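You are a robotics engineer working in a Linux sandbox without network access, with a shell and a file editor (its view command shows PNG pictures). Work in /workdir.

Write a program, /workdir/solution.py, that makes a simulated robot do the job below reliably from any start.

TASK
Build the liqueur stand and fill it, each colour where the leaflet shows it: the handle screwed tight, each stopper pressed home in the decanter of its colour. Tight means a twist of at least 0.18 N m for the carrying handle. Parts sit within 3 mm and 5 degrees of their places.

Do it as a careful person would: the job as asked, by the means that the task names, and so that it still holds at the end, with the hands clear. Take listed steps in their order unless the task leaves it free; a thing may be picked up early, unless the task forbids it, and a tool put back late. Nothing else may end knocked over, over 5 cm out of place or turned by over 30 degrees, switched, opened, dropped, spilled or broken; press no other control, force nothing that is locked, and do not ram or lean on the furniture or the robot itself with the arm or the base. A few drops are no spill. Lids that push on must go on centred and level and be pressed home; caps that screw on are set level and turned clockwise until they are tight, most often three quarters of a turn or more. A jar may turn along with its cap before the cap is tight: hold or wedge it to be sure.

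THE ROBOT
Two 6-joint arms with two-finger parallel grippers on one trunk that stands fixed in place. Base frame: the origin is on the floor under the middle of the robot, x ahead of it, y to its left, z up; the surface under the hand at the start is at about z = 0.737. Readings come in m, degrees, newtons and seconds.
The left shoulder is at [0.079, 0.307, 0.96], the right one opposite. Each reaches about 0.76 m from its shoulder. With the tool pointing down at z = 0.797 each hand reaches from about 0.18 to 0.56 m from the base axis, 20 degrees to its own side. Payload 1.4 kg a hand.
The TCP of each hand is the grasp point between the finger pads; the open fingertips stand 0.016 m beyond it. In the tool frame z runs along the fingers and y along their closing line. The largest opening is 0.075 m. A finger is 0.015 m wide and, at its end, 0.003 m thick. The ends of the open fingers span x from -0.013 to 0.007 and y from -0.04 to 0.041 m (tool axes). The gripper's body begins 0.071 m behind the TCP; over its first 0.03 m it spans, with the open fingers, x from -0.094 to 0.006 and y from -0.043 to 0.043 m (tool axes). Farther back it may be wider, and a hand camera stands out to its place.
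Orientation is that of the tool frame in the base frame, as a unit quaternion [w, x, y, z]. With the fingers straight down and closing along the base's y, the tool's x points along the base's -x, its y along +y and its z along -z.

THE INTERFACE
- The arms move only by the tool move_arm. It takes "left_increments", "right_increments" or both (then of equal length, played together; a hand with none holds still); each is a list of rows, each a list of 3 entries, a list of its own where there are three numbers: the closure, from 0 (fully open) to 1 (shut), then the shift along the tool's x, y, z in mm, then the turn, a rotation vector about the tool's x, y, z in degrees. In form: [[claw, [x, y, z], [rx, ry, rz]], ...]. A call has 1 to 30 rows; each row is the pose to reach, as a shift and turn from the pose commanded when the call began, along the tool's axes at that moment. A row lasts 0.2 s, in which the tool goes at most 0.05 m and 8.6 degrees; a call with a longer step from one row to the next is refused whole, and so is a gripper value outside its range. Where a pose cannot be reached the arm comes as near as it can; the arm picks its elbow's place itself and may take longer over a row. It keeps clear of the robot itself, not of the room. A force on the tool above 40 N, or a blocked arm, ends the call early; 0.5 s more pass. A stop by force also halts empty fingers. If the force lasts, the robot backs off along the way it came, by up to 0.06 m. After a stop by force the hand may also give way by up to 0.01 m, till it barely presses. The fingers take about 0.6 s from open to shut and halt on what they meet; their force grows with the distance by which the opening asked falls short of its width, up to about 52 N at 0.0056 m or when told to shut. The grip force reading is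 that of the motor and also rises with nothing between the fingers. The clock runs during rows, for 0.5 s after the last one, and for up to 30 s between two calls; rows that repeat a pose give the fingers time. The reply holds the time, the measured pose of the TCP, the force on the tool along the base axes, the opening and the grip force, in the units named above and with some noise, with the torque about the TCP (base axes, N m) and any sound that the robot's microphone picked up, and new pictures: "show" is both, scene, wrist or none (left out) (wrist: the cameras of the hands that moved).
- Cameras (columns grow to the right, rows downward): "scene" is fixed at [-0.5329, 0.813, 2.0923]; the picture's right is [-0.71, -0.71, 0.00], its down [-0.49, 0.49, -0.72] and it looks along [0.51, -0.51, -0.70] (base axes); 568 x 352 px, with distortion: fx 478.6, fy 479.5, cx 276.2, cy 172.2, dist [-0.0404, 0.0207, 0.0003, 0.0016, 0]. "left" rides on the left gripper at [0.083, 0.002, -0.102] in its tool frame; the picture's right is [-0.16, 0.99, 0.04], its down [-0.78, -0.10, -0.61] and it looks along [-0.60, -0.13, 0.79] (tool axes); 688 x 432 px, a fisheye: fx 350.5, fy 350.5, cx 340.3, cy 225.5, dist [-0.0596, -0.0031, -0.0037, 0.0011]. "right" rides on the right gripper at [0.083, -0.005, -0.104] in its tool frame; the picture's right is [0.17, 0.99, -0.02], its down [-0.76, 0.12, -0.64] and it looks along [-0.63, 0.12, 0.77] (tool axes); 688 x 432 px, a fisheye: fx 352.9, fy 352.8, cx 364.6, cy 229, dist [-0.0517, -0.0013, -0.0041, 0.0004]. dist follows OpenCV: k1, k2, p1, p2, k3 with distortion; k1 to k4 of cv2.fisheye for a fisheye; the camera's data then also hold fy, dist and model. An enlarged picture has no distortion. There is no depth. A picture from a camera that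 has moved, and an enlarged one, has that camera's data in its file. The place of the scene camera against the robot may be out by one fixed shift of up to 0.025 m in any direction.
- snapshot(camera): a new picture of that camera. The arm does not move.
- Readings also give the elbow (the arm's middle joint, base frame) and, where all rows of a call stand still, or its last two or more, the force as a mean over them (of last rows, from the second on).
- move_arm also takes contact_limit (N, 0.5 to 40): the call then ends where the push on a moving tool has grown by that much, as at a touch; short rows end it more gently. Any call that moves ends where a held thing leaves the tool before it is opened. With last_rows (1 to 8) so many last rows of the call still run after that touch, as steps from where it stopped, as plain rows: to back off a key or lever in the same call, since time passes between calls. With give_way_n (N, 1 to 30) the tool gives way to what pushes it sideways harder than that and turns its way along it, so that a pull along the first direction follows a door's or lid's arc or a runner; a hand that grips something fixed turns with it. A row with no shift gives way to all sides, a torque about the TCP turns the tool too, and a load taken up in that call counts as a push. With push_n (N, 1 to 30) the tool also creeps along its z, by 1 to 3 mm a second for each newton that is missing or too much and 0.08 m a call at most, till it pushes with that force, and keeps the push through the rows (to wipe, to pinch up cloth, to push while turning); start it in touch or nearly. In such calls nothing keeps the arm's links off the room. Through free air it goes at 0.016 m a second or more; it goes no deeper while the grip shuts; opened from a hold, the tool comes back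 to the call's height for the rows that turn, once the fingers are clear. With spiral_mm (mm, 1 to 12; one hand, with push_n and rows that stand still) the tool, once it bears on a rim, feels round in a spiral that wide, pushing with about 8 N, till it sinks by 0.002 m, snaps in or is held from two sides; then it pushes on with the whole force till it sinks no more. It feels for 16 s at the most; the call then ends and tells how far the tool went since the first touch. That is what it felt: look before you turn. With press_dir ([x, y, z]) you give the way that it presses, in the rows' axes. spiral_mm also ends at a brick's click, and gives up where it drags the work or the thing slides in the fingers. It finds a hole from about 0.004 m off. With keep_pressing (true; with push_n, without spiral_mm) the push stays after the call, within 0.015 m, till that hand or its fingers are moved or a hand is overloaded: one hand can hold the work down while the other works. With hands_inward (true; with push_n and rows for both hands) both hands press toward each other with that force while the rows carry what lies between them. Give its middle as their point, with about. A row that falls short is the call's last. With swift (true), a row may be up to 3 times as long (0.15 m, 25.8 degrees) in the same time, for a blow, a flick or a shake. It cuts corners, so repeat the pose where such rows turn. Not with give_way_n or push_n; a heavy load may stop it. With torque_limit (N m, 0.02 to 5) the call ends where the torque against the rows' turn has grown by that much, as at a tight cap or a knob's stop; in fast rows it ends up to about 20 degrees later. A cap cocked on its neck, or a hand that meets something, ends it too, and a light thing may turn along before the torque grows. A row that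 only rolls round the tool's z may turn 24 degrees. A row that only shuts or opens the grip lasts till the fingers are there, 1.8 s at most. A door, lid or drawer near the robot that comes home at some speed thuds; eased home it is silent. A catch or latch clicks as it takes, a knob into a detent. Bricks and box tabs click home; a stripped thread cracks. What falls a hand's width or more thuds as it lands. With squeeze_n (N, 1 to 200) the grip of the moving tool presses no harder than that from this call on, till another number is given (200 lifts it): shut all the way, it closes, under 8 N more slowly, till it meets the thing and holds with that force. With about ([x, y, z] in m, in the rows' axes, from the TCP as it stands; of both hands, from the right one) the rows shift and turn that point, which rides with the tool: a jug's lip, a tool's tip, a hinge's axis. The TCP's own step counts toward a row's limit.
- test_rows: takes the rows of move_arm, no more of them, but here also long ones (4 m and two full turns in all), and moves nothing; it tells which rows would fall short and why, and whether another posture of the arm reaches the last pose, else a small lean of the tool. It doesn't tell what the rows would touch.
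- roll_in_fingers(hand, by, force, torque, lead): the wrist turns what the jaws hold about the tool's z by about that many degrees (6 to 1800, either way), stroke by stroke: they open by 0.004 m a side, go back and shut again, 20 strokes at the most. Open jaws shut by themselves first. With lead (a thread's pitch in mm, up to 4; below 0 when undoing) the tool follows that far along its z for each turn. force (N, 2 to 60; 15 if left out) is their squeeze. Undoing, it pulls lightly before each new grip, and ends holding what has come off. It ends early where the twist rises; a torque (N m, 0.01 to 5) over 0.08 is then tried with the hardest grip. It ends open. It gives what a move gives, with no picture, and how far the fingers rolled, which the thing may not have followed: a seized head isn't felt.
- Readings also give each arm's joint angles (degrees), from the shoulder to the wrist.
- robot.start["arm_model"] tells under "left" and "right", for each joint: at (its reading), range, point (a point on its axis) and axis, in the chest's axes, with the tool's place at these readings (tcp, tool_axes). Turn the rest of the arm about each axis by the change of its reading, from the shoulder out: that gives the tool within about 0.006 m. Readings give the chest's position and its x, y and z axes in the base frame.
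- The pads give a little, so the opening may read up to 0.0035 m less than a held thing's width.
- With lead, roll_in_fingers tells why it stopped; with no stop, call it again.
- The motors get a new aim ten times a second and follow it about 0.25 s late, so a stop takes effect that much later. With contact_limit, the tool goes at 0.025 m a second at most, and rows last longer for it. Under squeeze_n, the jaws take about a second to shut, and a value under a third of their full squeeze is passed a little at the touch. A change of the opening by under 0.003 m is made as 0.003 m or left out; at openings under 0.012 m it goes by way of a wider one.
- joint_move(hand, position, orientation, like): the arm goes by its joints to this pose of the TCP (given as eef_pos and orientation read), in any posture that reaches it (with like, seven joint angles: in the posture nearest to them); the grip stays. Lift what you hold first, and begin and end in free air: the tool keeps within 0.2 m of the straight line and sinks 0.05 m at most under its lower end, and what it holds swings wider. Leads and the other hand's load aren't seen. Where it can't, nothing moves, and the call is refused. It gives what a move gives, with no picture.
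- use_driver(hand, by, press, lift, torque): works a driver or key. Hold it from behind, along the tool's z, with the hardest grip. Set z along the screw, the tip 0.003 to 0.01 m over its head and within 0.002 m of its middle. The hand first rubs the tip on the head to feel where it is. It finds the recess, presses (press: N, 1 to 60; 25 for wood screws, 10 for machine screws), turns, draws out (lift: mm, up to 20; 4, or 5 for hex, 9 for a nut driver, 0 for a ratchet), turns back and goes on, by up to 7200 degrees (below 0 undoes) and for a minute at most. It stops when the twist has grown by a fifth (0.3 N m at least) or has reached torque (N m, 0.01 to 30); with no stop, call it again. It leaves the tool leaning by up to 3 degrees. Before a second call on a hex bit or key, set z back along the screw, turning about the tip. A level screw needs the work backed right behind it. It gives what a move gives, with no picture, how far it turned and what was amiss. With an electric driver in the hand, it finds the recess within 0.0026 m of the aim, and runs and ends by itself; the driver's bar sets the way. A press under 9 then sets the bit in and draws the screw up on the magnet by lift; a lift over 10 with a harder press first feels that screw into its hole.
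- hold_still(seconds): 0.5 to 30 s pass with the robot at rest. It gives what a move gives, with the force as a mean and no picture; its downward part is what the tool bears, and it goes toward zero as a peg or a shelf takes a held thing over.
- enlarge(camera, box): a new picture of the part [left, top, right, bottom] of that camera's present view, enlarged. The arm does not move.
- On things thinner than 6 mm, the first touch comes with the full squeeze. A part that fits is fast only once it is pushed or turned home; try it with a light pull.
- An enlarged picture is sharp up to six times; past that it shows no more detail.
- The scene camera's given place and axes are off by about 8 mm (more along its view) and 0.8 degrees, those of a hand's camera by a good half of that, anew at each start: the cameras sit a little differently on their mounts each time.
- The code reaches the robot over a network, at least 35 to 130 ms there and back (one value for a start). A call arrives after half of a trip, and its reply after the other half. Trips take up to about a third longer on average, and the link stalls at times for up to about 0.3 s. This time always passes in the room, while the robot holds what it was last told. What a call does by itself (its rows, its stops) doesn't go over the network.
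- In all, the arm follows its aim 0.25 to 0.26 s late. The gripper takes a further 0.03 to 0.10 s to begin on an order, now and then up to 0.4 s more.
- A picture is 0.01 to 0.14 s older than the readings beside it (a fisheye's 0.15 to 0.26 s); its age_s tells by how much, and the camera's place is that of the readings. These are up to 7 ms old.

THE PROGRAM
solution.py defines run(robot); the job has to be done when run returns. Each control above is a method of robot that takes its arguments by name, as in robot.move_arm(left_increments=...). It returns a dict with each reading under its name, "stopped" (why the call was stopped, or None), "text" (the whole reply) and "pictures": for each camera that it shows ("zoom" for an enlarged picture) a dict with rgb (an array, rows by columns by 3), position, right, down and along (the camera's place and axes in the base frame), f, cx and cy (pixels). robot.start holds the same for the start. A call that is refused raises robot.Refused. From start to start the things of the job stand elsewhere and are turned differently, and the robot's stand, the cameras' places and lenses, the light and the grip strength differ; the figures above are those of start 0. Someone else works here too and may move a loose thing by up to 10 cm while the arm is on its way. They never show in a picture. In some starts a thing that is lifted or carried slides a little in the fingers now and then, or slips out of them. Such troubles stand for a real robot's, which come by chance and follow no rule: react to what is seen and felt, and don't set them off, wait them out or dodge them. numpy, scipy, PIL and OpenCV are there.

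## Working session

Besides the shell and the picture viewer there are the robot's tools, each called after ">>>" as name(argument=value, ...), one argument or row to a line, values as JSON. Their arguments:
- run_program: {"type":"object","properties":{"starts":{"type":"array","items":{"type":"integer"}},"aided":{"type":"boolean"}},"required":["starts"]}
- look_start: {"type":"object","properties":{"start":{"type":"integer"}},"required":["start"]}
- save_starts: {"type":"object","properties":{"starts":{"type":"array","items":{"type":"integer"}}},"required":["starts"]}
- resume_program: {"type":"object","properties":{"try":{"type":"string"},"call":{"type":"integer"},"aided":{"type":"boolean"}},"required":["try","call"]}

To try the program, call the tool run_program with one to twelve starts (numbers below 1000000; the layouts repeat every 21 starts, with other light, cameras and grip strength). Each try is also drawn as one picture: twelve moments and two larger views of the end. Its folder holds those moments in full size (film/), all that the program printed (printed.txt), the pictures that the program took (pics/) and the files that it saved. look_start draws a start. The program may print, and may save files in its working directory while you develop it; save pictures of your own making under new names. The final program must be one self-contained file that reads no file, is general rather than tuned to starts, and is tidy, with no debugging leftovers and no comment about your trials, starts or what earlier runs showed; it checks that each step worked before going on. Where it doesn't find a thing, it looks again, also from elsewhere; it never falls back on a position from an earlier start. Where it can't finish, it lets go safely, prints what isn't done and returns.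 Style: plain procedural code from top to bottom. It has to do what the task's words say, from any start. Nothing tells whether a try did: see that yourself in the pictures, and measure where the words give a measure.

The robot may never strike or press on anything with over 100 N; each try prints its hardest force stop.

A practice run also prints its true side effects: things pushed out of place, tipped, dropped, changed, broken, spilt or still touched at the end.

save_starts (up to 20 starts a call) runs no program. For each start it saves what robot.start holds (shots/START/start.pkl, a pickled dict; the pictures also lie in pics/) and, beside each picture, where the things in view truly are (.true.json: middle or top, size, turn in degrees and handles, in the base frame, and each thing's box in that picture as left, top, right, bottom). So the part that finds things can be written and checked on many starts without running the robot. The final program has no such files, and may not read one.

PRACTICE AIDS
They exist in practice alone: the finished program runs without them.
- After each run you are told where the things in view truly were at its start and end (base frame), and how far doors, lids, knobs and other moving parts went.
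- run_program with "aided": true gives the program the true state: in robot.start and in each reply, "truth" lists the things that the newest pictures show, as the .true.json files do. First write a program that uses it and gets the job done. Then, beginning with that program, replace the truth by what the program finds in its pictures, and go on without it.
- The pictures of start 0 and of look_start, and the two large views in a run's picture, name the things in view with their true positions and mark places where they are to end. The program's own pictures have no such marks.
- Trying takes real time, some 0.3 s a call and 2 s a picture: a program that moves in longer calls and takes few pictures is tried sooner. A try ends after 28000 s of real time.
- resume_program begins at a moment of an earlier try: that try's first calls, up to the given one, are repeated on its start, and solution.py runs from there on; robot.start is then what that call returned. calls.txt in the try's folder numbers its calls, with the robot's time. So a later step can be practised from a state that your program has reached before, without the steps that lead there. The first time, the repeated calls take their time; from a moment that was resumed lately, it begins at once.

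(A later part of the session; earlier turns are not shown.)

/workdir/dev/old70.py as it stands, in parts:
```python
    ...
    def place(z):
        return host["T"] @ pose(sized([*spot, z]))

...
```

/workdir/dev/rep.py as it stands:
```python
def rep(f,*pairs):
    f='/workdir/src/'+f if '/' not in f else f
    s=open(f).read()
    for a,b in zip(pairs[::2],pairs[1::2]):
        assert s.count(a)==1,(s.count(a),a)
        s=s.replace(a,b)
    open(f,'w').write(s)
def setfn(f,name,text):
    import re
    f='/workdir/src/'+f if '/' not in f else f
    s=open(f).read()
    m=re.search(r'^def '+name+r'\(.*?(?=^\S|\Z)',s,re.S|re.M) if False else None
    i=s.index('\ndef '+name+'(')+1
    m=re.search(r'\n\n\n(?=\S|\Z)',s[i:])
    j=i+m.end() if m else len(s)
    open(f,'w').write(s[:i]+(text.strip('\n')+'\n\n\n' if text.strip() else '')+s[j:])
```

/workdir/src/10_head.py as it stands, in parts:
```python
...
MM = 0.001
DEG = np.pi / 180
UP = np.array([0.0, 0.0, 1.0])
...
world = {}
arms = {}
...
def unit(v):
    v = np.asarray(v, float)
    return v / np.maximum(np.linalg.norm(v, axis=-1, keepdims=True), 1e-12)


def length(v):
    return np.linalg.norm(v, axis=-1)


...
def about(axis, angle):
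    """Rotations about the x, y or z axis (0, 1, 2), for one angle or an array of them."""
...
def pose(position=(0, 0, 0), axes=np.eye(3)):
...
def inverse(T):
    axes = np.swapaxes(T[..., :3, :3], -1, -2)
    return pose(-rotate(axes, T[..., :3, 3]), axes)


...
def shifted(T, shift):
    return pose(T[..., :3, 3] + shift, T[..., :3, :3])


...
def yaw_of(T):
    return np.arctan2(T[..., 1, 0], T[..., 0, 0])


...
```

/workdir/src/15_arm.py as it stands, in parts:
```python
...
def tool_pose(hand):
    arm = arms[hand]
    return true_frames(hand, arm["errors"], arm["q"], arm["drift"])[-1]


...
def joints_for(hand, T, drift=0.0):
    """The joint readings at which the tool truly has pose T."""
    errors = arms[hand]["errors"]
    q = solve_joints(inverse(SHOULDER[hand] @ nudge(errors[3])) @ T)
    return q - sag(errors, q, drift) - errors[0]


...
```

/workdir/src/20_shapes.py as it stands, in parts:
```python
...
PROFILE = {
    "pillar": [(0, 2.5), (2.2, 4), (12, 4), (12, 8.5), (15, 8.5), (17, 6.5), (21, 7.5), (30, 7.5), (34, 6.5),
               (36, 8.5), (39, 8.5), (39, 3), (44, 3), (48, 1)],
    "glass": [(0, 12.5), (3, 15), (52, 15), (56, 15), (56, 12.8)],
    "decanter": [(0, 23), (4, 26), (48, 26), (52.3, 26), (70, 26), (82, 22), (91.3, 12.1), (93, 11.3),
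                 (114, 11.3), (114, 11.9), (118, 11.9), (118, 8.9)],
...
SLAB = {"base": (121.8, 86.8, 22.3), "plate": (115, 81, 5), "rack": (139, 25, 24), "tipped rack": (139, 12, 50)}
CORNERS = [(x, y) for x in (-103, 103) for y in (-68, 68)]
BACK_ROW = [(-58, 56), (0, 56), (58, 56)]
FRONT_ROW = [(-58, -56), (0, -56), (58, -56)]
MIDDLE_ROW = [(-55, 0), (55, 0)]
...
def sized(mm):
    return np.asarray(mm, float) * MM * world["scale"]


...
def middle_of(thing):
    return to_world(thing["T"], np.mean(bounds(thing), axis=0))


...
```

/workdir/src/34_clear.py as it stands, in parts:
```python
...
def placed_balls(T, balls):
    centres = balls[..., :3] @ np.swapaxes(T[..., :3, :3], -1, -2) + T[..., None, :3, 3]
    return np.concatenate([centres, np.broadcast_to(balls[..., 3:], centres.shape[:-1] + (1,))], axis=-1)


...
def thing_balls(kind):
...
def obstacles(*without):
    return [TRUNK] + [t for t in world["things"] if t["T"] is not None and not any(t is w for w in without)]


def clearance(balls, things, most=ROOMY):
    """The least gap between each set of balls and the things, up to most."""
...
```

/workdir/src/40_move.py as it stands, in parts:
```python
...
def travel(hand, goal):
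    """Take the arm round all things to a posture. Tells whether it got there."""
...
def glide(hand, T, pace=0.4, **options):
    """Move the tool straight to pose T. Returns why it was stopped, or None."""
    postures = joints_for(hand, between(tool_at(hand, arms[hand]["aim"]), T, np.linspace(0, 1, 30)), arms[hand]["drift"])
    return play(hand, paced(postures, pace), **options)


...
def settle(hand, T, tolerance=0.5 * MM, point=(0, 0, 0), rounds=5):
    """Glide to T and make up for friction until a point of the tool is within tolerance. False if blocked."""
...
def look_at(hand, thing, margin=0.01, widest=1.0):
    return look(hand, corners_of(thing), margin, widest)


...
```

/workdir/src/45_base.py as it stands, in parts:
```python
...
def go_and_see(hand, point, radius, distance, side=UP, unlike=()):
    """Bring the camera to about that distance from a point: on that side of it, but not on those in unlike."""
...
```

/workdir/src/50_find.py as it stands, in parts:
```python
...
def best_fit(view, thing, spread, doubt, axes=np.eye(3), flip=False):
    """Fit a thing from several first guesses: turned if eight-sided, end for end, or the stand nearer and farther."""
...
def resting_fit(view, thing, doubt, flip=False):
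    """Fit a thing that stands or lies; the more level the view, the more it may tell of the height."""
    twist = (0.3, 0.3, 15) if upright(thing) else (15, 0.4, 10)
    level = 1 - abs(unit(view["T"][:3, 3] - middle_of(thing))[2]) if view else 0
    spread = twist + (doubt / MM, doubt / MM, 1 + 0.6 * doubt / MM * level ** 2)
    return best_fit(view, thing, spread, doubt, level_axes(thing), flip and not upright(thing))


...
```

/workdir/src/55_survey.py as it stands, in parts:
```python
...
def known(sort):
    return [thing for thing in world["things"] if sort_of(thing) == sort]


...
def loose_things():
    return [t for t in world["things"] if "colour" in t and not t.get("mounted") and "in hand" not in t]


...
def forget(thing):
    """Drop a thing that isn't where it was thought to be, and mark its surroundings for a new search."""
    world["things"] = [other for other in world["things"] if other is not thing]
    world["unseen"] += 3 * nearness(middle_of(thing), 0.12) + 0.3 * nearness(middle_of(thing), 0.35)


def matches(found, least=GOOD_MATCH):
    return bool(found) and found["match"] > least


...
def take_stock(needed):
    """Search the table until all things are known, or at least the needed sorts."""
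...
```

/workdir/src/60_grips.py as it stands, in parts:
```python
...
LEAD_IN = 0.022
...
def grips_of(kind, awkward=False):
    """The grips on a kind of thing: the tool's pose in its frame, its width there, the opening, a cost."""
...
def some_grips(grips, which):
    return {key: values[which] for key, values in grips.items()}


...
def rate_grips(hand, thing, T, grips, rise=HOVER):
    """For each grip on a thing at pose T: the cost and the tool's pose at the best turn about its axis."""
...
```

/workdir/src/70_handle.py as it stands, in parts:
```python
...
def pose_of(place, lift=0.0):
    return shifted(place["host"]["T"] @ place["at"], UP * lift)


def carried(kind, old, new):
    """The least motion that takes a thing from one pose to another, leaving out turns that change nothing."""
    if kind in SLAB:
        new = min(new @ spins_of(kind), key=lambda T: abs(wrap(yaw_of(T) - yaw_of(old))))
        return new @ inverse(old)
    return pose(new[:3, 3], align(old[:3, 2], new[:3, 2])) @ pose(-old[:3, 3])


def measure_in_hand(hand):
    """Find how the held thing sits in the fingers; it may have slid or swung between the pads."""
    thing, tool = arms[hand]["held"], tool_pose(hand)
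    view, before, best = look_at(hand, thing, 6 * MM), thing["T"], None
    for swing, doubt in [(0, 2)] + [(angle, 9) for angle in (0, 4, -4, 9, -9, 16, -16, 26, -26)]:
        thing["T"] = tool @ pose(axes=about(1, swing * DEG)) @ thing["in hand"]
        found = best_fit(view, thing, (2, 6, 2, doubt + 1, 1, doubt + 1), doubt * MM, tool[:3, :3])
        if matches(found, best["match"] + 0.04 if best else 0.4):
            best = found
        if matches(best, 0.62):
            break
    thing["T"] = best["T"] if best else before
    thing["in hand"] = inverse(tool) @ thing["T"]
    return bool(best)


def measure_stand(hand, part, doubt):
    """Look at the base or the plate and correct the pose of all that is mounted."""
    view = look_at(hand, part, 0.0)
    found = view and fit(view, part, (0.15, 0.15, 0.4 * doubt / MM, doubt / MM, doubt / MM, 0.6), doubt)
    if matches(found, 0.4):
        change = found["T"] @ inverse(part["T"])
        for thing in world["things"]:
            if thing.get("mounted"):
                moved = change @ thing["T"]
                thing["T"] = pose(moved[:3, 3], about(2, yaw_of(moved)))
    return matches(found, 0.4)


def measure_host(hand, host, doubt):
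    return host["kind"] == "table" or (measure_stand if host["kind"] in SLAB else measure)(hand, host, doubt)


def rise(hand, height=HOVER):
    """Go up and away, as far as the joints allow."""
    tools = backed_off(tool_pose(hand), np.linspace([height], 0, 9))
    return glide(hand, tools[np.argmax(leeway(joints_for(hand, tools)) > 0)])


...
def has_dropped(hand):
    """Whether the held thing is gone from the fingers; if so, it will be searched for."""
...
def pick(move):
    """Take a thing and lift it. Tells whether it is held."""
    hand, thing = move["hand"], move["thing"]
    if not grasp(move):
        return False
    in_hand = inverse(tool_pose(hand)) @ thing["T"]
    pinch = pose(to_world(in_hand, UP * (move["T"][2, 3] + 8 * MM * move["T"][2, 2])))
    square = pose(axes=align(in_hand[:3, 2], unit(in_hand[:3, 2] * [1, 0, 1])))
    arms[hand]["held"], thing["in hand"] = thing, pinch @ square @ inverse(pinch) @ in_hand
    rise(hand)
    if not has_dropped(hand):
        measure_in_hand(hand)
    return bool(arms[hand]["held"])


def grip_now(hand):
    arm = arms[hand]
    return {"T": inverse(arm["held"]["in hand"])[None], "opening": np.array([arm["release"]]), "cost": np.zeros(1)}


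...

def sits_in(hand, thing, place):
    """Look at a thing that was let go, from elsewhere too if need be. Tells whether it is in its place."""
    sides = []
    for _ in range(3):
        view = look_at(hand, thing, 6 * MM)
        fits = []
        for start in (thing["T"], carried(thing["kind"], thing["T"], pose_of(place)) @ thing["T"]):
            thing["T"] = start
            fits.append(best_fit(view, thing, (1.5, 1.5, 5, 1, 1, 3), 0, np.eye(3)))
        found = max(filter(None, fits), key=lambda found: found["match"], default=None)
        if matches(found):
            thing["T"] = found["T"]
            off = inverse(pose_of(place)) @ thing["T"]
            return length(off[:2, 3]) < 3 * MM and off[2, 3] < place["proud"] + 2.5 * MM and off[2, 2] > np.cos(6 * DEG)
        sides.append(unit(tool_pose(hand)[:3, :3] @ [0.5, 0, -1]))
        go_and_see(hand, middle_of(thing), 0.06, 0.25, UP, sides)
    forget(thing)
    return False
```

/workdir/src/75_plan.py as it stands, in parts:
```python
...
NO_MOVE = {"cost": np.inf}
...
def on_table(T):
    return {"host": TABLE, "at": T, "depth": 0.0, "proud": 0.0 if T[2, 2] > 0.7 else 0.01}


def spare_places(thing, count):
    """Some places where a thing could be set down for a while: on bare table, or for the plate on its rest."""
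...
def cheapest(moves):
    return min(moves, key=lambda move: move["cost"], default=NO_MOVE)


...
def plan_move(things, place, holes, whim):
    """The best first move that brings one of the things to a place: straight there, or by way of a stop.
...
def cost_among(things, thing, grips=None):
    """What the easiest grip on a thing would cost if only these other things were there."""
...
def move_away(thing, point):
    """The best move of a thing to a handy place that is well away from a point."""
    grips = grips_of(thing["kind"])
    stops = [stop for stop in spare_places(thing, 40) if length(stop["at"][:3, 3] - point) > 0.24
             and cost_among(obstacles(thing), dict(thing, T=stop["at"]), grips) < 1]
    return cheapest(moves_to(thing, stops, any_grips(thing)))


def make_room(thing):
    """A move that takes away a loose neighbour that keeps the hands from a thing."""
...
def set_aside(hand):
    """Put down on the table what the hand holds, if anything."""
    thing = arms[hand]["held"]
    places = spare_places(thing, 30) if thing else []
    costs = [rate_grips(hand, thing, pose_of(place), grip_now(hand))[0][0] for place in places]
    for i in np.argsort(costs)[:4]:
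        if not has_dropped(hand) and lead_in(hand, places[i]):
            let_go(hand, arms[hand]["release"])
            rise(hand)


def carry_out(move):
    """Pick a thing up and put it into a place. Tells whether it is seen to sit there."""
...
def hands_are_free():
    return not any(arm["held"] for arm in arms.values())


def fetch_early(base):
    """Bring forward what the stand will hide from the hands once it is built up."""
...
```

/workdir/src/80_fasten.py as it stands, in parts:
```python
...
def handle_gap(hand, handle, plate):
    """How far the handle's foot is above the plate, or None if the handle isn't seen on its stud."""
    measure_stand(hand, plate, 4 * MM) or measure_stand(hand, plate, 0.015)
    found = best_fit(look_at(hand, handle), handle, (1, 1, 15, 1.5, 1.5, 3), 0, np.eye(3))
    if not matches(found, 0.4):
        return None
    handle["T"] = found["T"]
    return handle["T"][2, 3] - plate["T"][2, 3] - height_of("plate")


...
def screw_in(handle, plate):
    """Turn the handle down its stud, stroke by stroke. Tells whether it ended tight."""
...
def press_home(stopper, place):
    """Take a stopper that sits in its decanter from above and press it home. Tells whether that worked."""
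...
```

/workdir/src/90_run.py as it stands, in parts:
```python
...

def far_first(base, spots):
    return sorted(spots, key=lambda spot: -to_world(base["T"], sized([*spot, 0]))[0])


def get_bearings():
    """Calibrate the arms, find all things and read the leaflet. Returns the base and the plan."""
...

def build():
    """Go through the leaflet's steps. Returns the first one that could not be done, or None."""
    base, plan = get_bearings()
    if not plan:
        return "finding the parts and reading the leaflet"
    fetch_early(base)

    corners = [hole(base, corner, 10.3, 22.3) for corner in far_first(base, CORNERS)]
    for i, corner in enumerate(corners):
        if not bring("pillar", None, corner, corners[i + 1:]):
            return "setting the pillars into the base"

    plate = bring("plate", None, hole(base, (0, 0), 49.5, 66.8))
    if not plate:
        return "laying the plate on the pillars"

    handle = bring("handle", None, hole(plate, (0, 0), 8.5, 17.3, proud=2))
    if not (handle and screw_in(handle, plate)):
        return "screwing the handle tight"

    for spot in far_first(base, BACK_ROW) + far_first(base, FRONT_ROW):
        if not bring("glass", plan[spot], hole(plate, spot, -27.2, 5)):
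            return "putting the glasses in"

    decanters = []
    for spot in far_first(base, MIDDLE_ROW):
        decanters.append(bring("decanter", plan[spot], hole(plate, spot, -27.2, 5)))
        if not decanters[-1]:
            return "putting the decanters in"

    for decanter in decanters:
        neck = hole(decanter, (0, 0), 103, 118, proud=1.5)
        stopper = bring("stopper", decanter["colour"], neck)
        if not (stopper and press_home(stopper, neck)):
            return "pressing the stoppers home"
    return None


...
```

View /workdir/v/a.png

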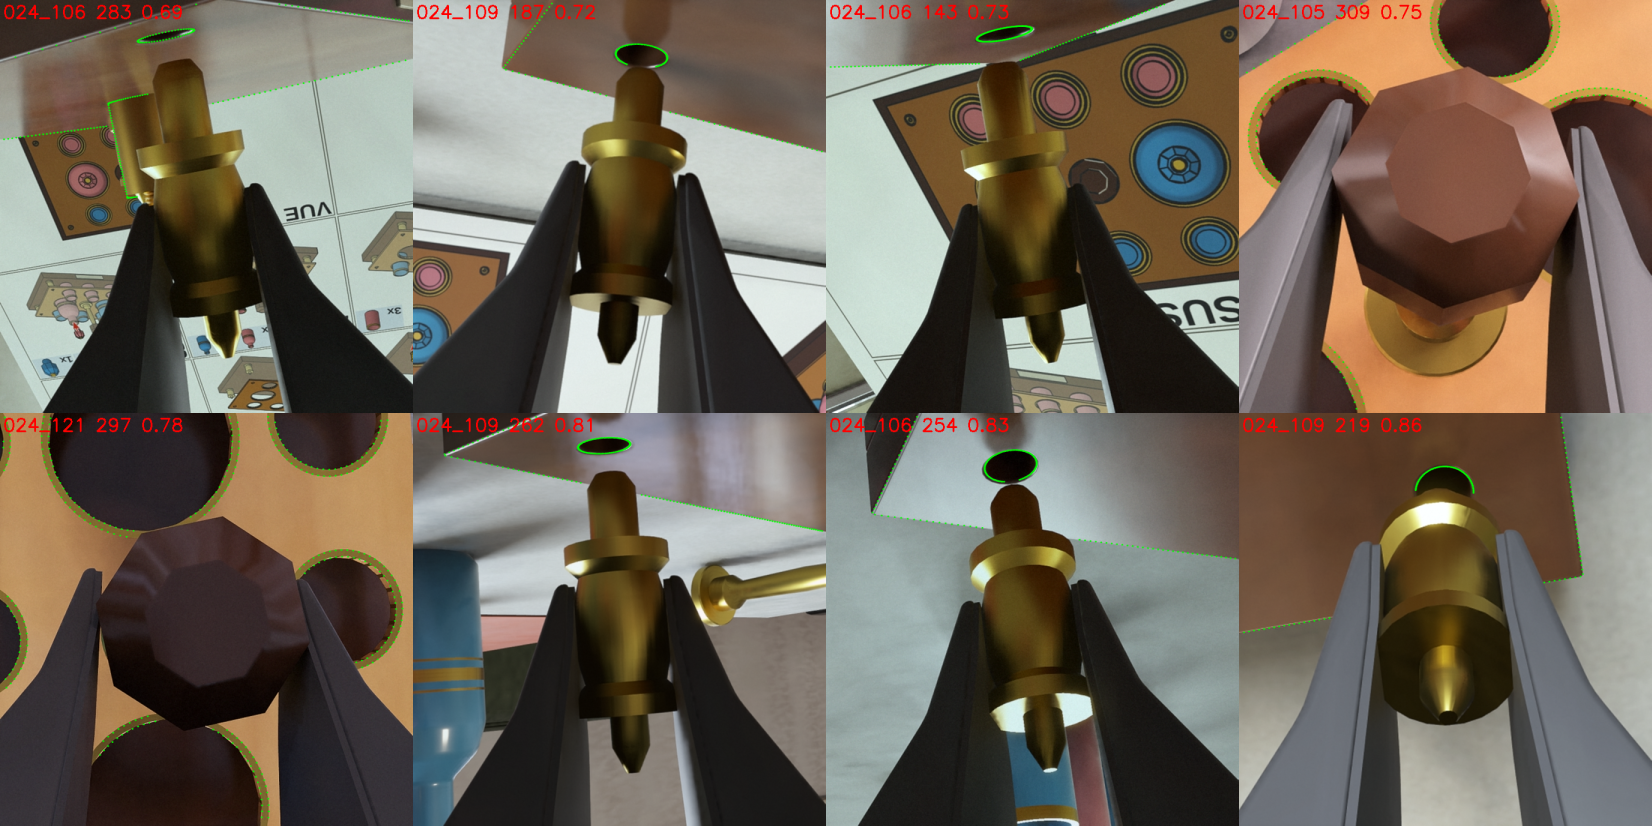

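```bash
cd /workdir/dev; python3 - <<'E'
from rep import *
setfn('55_survey.py','measure','''
def measure(hand, thing, doubt, view=None, flip=False):
    """Look closely at a resting thing and correct its pose. Tells whether it was there."""
    found = resting_fit(view or look_at(hand, thing, doubt), thing, doubt, flip)
    if matches(found):
        thing["T"] = found["T"]
    return matches(found)
''')
setfn('70_handle.py','measure_in_hand','''
def measure_in_hand(hand, view):
    """Find how the held thing sits in the fingers; it may have slid or swung between the pads."""
    thing, tool = arms[hand]["held"], tool_pose(hand)
    before, best = thing["T"], None
    for swing, doubt in [(0, 2)] + [(angle, 9) for angle in (0, 4, -4, 9, -9, 16, -16, 26, -26)]:
        thing["T"] = tool @ pose(axes=about(1, swing * DEG)) @ thing["in hand"]
        found = best_fit(view, thing, (2, 6, 2, doubt + 1, 1, doubt + 1), doubt * MM, tool[:3, :3])
        if matches(found, best["match"] + 0.04 if best else 0.4):
            best = found
        if matches(best, 0.62):
            break
    thing["T"] = best["T"] if best else before
    thing["in hand"] = inverse(tool) @ thing["T"]
''')
setfn('70_handle.py','measure_stand','''
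def move_stand(change):
    for thing in world["things"]:
        if thing.get("mounted"):
            moved = change @ thing["T"]
            thing["T"] = pose(moved[:3, 3], about(2, yaw_of(moved)))


def measure_stand(hand, part, doubt, view=None):
    """Look at the base or the plate and correct the pose of all that is mounted."""
    spread = (0.15, 0.15, 0.3, 1.5, 1.5, 1) if view else (0.15, 0.15, 0.4 * doubt / MM, doubt / MM, doubt / MM, 1.2)
    found = best_fit(view or look_at(hand, part, 0.0, 0.75), part, spread, doubt)
    if matches(found, 0.45):
        move_stand(found["T"] @ inverse(part["T"]))
    return matches(found, 0.45)
''')
setfn('70_handle.py','measure_host','''
def measure_host(hand, host, view=None):
    """Correct the pose of what takes a thing: by a close picture if there is one, else by ever wider ones."""
    correct = measure_stand if host["kind"] in SLAB else measure
    return (host["kind"] == "table" or (view and correct(hand, host, 4 * MM, view))
            or correct(hand, host, 4 * MM) or correct(hand, host, 0.015))
''')
setfn('70_handle.py','lead_in','''
def tool_over(thing, tool, place, lift):
    """The tool's pose, much like the given one, that has the held thing so high over its place."""
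    return carried(thing["kind"], tool @ thing["in hand"], pose_of(place, lift)) @ tool


def line_up(hand, tool, place):
    """Steer the held thing by sight until it hangs just over its place. Tells whether that worked."""
    thing = arms[hand]["held"]
    for closely in [False] + [True] * 5 * (place["depth"] > 0):
        if has_dropped(hand):
            return False
        view, lift = look_at(hand, thing, 0.012), place["depth"] + (2.5 if closely else 4) * MM
        measure_in_hand(hand, view)
        if not measure_host(hand, place["host"], view if closely else None):
            return False
        off = inverse(pose_of(place, lift)) @ thing["T"]
        if length(off[:3, 3] * [1, 1, 0.15]) < 0.65 * MM and off[2, 2] > np.cos(1.2 * DEG):
            break
        if not settle(hand, tool_over(thing, tool, place, lift), 0.5 * MM, thing["in hand"][:3, 3], 2 + closely):
            return False
    return True


def sink(hand, tool, place, feelers):
    """Lower the held thing into its place; where it catches on the rim, feel round a few times."""
    thing, depth = arms[hand]["held"], place["depth"]
    spiral = [about(2, 2.4 * i) @ [2.2 * MM * np.sqrt(i), 0, 0] for i in range(feelers + 1)]

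    def reaches(lift):
        stopped = glide(hand, shifted(tool_over(thing, tool, place, lift), spiral[0]), 0.08)
        return np.inf if stopped else thing["T"][2, 3] - pose_of(place)[2, 3]

    for lift in [depth - 8 * MM, depth - 14 * MM][:int(depth / 8 / MM)] + [-2 * MM]:
        while (height := reaches(lift)) > max(lift, place["proud"]) + 3.3 * MM:
            del spiral[0]
            if not spiral or height > depth + 4 * MM or np.isinf(reaches(height - 2 * MM)):
                return False
        spiral[0] = spiral[0] / 2
    return True


def lead_in(hand, place):
    """Carry the held thing over a place and lower it in. Tells whether it went down."""
    thing, depth = arms[hand]["held"], place["depth"]
    cost, (tool,) = rate_grips(hand, thing, pose_of(place), grip_now(hand), depth + LEAD_IN)
    if np.isinf(cost[0]) or not travel(hand, joints_for(hand, tool_over(thing, tool, place, depth + LEAD_IN))):
        return False
    for feelers in (3, 6, 9) if depth else (0,):
        if not line_up(hand, tool, place):
            break
        if sink(hand, tool, place, feelers):
            return not has_dropped(hand)
        glide(hand, tool_over(thing, tool, place, depth + 0.01))
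    rise(hand, LEAD_IN)
    return False
''')
setfn('70_handle.py','sits_in','''
def sits_in(hand, thing, place):
    """Look at a thing that was let go, from elsewhere too if need be. Tells whether it is in its place."""
    sides, seen = [], False
    while len(sides) < 3:
        view, fits = look_at(hand, thing, 0.012), []
        for start in (carried(thing["kind"], thing["T"], pose_of(place)) @ thing["T"], thing["T"]):
            thing["T"] = start
            fits.append(best_fit(view, thing, (1.5, 1.5, 5, 2, 2, 3), 5 * MM))
        found = max(filter(None, fits), key=lambda found: found["match"], default=None)
        if matches(found):
            thing["T"], seen = found["T"], True
            off = inverse(pose_of(place)) @ thing["T"]
            if length(off[:2, 3]) < 4.5 * MM and off[2, 3] < place["proud"] + 3 * MM and off[2, 2] > np.cos(6 * DEG):
                return True
        if not place["depth"]:
            break
        sides.append(unit(tool_pose(hand)[:3, :3] @ [0.5, 0, -1]))
        if go_and_see(hand, middle_of(thing), 0.06, 0.25, UP, sides):
            measure_host(hand, place["host"])
    if not seen:
        forget(thing)
    return False
''')
rep('70_handle.py','''        measure_in_hand(hand)
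    return bool(arms''','''        measure_in_hand(hand, look_at(hand, thing))
    return bool(arms''',
'''    in_hand = inverse(tool_pose(hand)) @ thing["T"]
''','''    in_hand, thing["origin"] = inverse(tool_pose(hand)) @ thing["T"], thing["T"]
''')
rep('80_fasten.py','    measure_stand(hand, plate, 4 * MM) or measure_stand(hand, plate, 0.015)\n','    measure_host(hand, plate)\n','(1, 1, 15, 1.5, 1.5, 3), 0, np.eye(3))','(1, 1, 15, 1.5, 1.5, 3), 2 * MM)')
rep('75_plan.py','''    thing = arms[hand]["held"]
    places = spare_places(thing, 30) if thing else []
    costs = [rate_grips(hand, thing, pose_of(place), grip_now(hand))[0][0] for place in places]
''','''    thing = arms[hand]["held"]
    places = spare_places(thing, 30) + [on_table(thing["origin"])] if thing else []
    costs = [rate_grips(hand, thing, pose_of(place), grip_now(hand))[0][0] for place in places]
''')
setfn('75_plan.py','bring','''
def easiest_order(kind, places):
    """An order in which to fill places so that those filled early bar the later ones least."""
    grips = grips_of(kind)
    grips = some_grips(grips, grips["T"][:, 0, 2] < 0.8)
    things, order = [{"kind": kind, "T": pose_of(place), "place": place} for place in places], []
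    while things:
        costs = [cost_among(obstacles() + things, thing, grips) + 3 * thing["T"][0, 3] for thing in things]
        order.insert(0, things.pop(np.argmin(costs))["place"])
    return order


def next_move(things, place, holes, whim):
    """The move that gets one of the things nearer to a place; what is in the way there goes first."""
    shaft = placed_balls(shifted(pose_of(place), np.outer([0, 0.02, 0.04], UP)), thing_balls(things[0]["kind"]))
    for other in loose_things():
        if other["kind"] in PROFILE and clearance(shaft, [other]).min() < 2 * MM:
            if not any(other is thing for thing in things):
                return move_away(other, middle_of(other))
            things = [other]
    move = plan_move(things, place, holes, whim)
    return move if np.isfinite(move["cost"]) else cheapest(make_room(thing) for thing in things)


def bring(kind, place, holes=()):
    """Get a thing of that kind and of the place's colour into it, trying again as need be. Returns it, or None."""
    for attempt in range(12):
        take_stock([kind])
        things = [t for t in loose_things() if t["kind"] == kind and place["colour"] in (None, t["colour"])]
        move = next_move(things, place, list(holes), 0.3 * max(attempt - 1, 0)) if things and hands_are_free() else NO_MOVE
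        if np.isinf(move["cost"]):
            return None
        if carry_out(move) and move["to"] is place:
            thing = move["thing"]
            thing.update(mounted=True, T=carried(kind, thing["T"], pose_of(place)) @ thing["T"])
            return thing
    return None
''')
setfn('90_run.py','hole','''
def hole(host, spot, seat, entry, colour=None, proud=0.0):
    """A place, from the heights in mm at which a thing is seated and at which it enters; it may stay a little proud."""
    return {"host": host, "at": pose(sized([*spot, seat])), "depth": float(sized(entry - seat)), "colour": colour, "proud": proud * MM}
''')
setfn('90_run.py','far_first','')
setfn('90_run.py','build','''
def build():
    """Go through the leaflet's steps. Returns the first one that could not be done, or None."""
    base, plan = get_bearings()
    if not plan:
        return "finding the parts and reading the leaflet"
    fetch_early(base)

    corners = easiest_order("pillar", [hole(base, corner, 10.3, 22.3) for corner in CORNERS])
    if not all(bring("pillar", corner, corners[i + 1:]) for i, corner in enumerate(corners)):
        return "setting the pillars into the base"

    plate = bring("plate", hole(base, (0, 0), 49.5, 66.8))
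    if not plate:
        return "laying the plate on the pillars"

    handle = bring("handle", hole(plate, (0, 0), 8.5, 17.3, proud=2))
    if not (handle and screw_in(handle, plate)):
        return "screwing the handle tight"

    for kind, row in (("glass", BACK_ROW), ("glass", FRONT_ROW), ("decanter", MIDDLE_ROW)):
        places = easiest_order(kind, [hole(plate, spot, -27.2, 5, plan[spot]) for spot in row])
        if not all(bring(kind, place) for place in places):
            return f"putting each {kind} in its place"

    necks = [hole(decanter, (0, 0), 103, 118, decanter["colour"], proud=1.5) for decanter in known("decanter") if decanter.get("mounted")]
    for neck in easiest_order("stopper", necks):
        stopper = bring("stopper", neck)
        if not (stopper and press_home(stopper, neck)):
            return "pressing the stoppers home"
    return None
''')
E
grep -h " gap " ../runs/024_start*/log.txt | awk '{s=$0; sub(/.*gap /,"",s); split(s,a," "); printf "%s ", a[1]}' | cut -c1-900; python3 --version
```

```text
4.54 4.05 4.07 3.06 2.59 2.53 1.41 0.97 0.64 0.36 -0.02 4.22 4.09 5.12 3.36 3.15 2.19 2.05 1.46 0.94 0.62 0.43 -0.19 -0.28 4.82 3.76 3.15 2.33 2.66 1.73 0.98 1.55 0.8 0.24 0.01 -0.4 2.73 4.26 3.64 3.36 3.07 2.35 1.81 2.57 1.96 1.07 1.17 0.41 0.13 5.51 5.24 4.6 3.94 3.66 3.35 3.17 1.93 1.11 0.78 0.96 0.65 -0.03 5.28 4.75 5.0 4.23 4.31 3.38 3.39 2.69 2.34 1.77 1.79 1.18 0.38 0.23 -0.46 
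Python 3.13.15
```

```bash
cd /workdir; ls; wc -l src/*.py; cat dev/mk.sh; cat dev/x7.py; ls dev
```

```text
__pycache__
dev
pics
runs
shots
solution.py
src
start0
v
   119 src/10_head.py
   102 src/15_arm.py
   230 src/20_shapes.py
   154 src/30_fit.py
    58 src/32_calibrate.py
   128 src/34_clear.py
   165 src/40_move.py
   130 src/45_base.py
   181 src/50_find.py
   184 src/55_survey.py
   114 src/60_grips.py
   205 src/70_handle.py
   192 src/75_plan.py
   124 src/80_fasten.py
    71 src/90_run.py
  2157 total
#!/bin/sh
cd /workdir; cat src/*.py dev/shim.py "$@" > solution.py; python3 -m py_compile solution.py && wc -l solution.py
_swing,_gap=swing,handle_gap
def swing(h,*a,**k):
    r=_swing(h,*a,**k);log('  swing',round(np.degrees(a[2][-1])),arms[h]['force'],arms[h]['torque'],arms[h]['width']);return r
def handle_gap(h,H,p):
    DEV['fitlog']=0;r=_gap(h,H,p);DEV['fitlog']=1;log('  gap',r and round(r*1000,2),_short(p['T']),round(np.degrees(yaw_of(p['T'])),1));return r

_gb,_play=get_bearings,play
def play(h,*a,**k):
    r=_play(h,*a,**k);A=arms[h]
    if sys._getframe(1).f_code.co_name=='push_down': log('  push',tool_pose(h)[:3,3]*1000,np.degrees(A['q']-A['aim']).round(1),A['force'],A['torque'])
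    return r
def get_bearings():
    DEV['fitlog']=0;base,plan=_gb();inventory();log(plan);checkpoint('bearings');DEV['fitlog']=1
    return base,plan
def main(robot):
    _run(robot);checkpoint('end')
    r=robot.snapshot(camera='scene');pickle.dump((robot.start.get('truth'),r.get('truth')),open('truth.pkl','wb'))
a1.py
a2.py
a3.py
a4.py
a5.py
a6.py
a6b.py
a7.py
a8.py
b1.py
b2.py
b3.py
b4.py
b5.py
b6.py
b7.py
c1.py
c2.py
c3.py
c4.py
d1.py
d2.py
d3.py
d4.py
d5.py
d6.py
d7.py
e1.py
e2.py
f1.py
f2.py
f3.py
f4.py
f5.py
f6.py
fake.py
g1.py
g2.py
geofit.py
k.py
k1.py
kin0.py
layout.py
lib.py
mk.sh
mont.py
old70.py
rep.py
seg.sh
shim.py
show.py
sim.py
sum.sh
why.py
x1.py
x2.py
x3.py
x4.py
x5.py
x6.py
x7.py
x8.py
```

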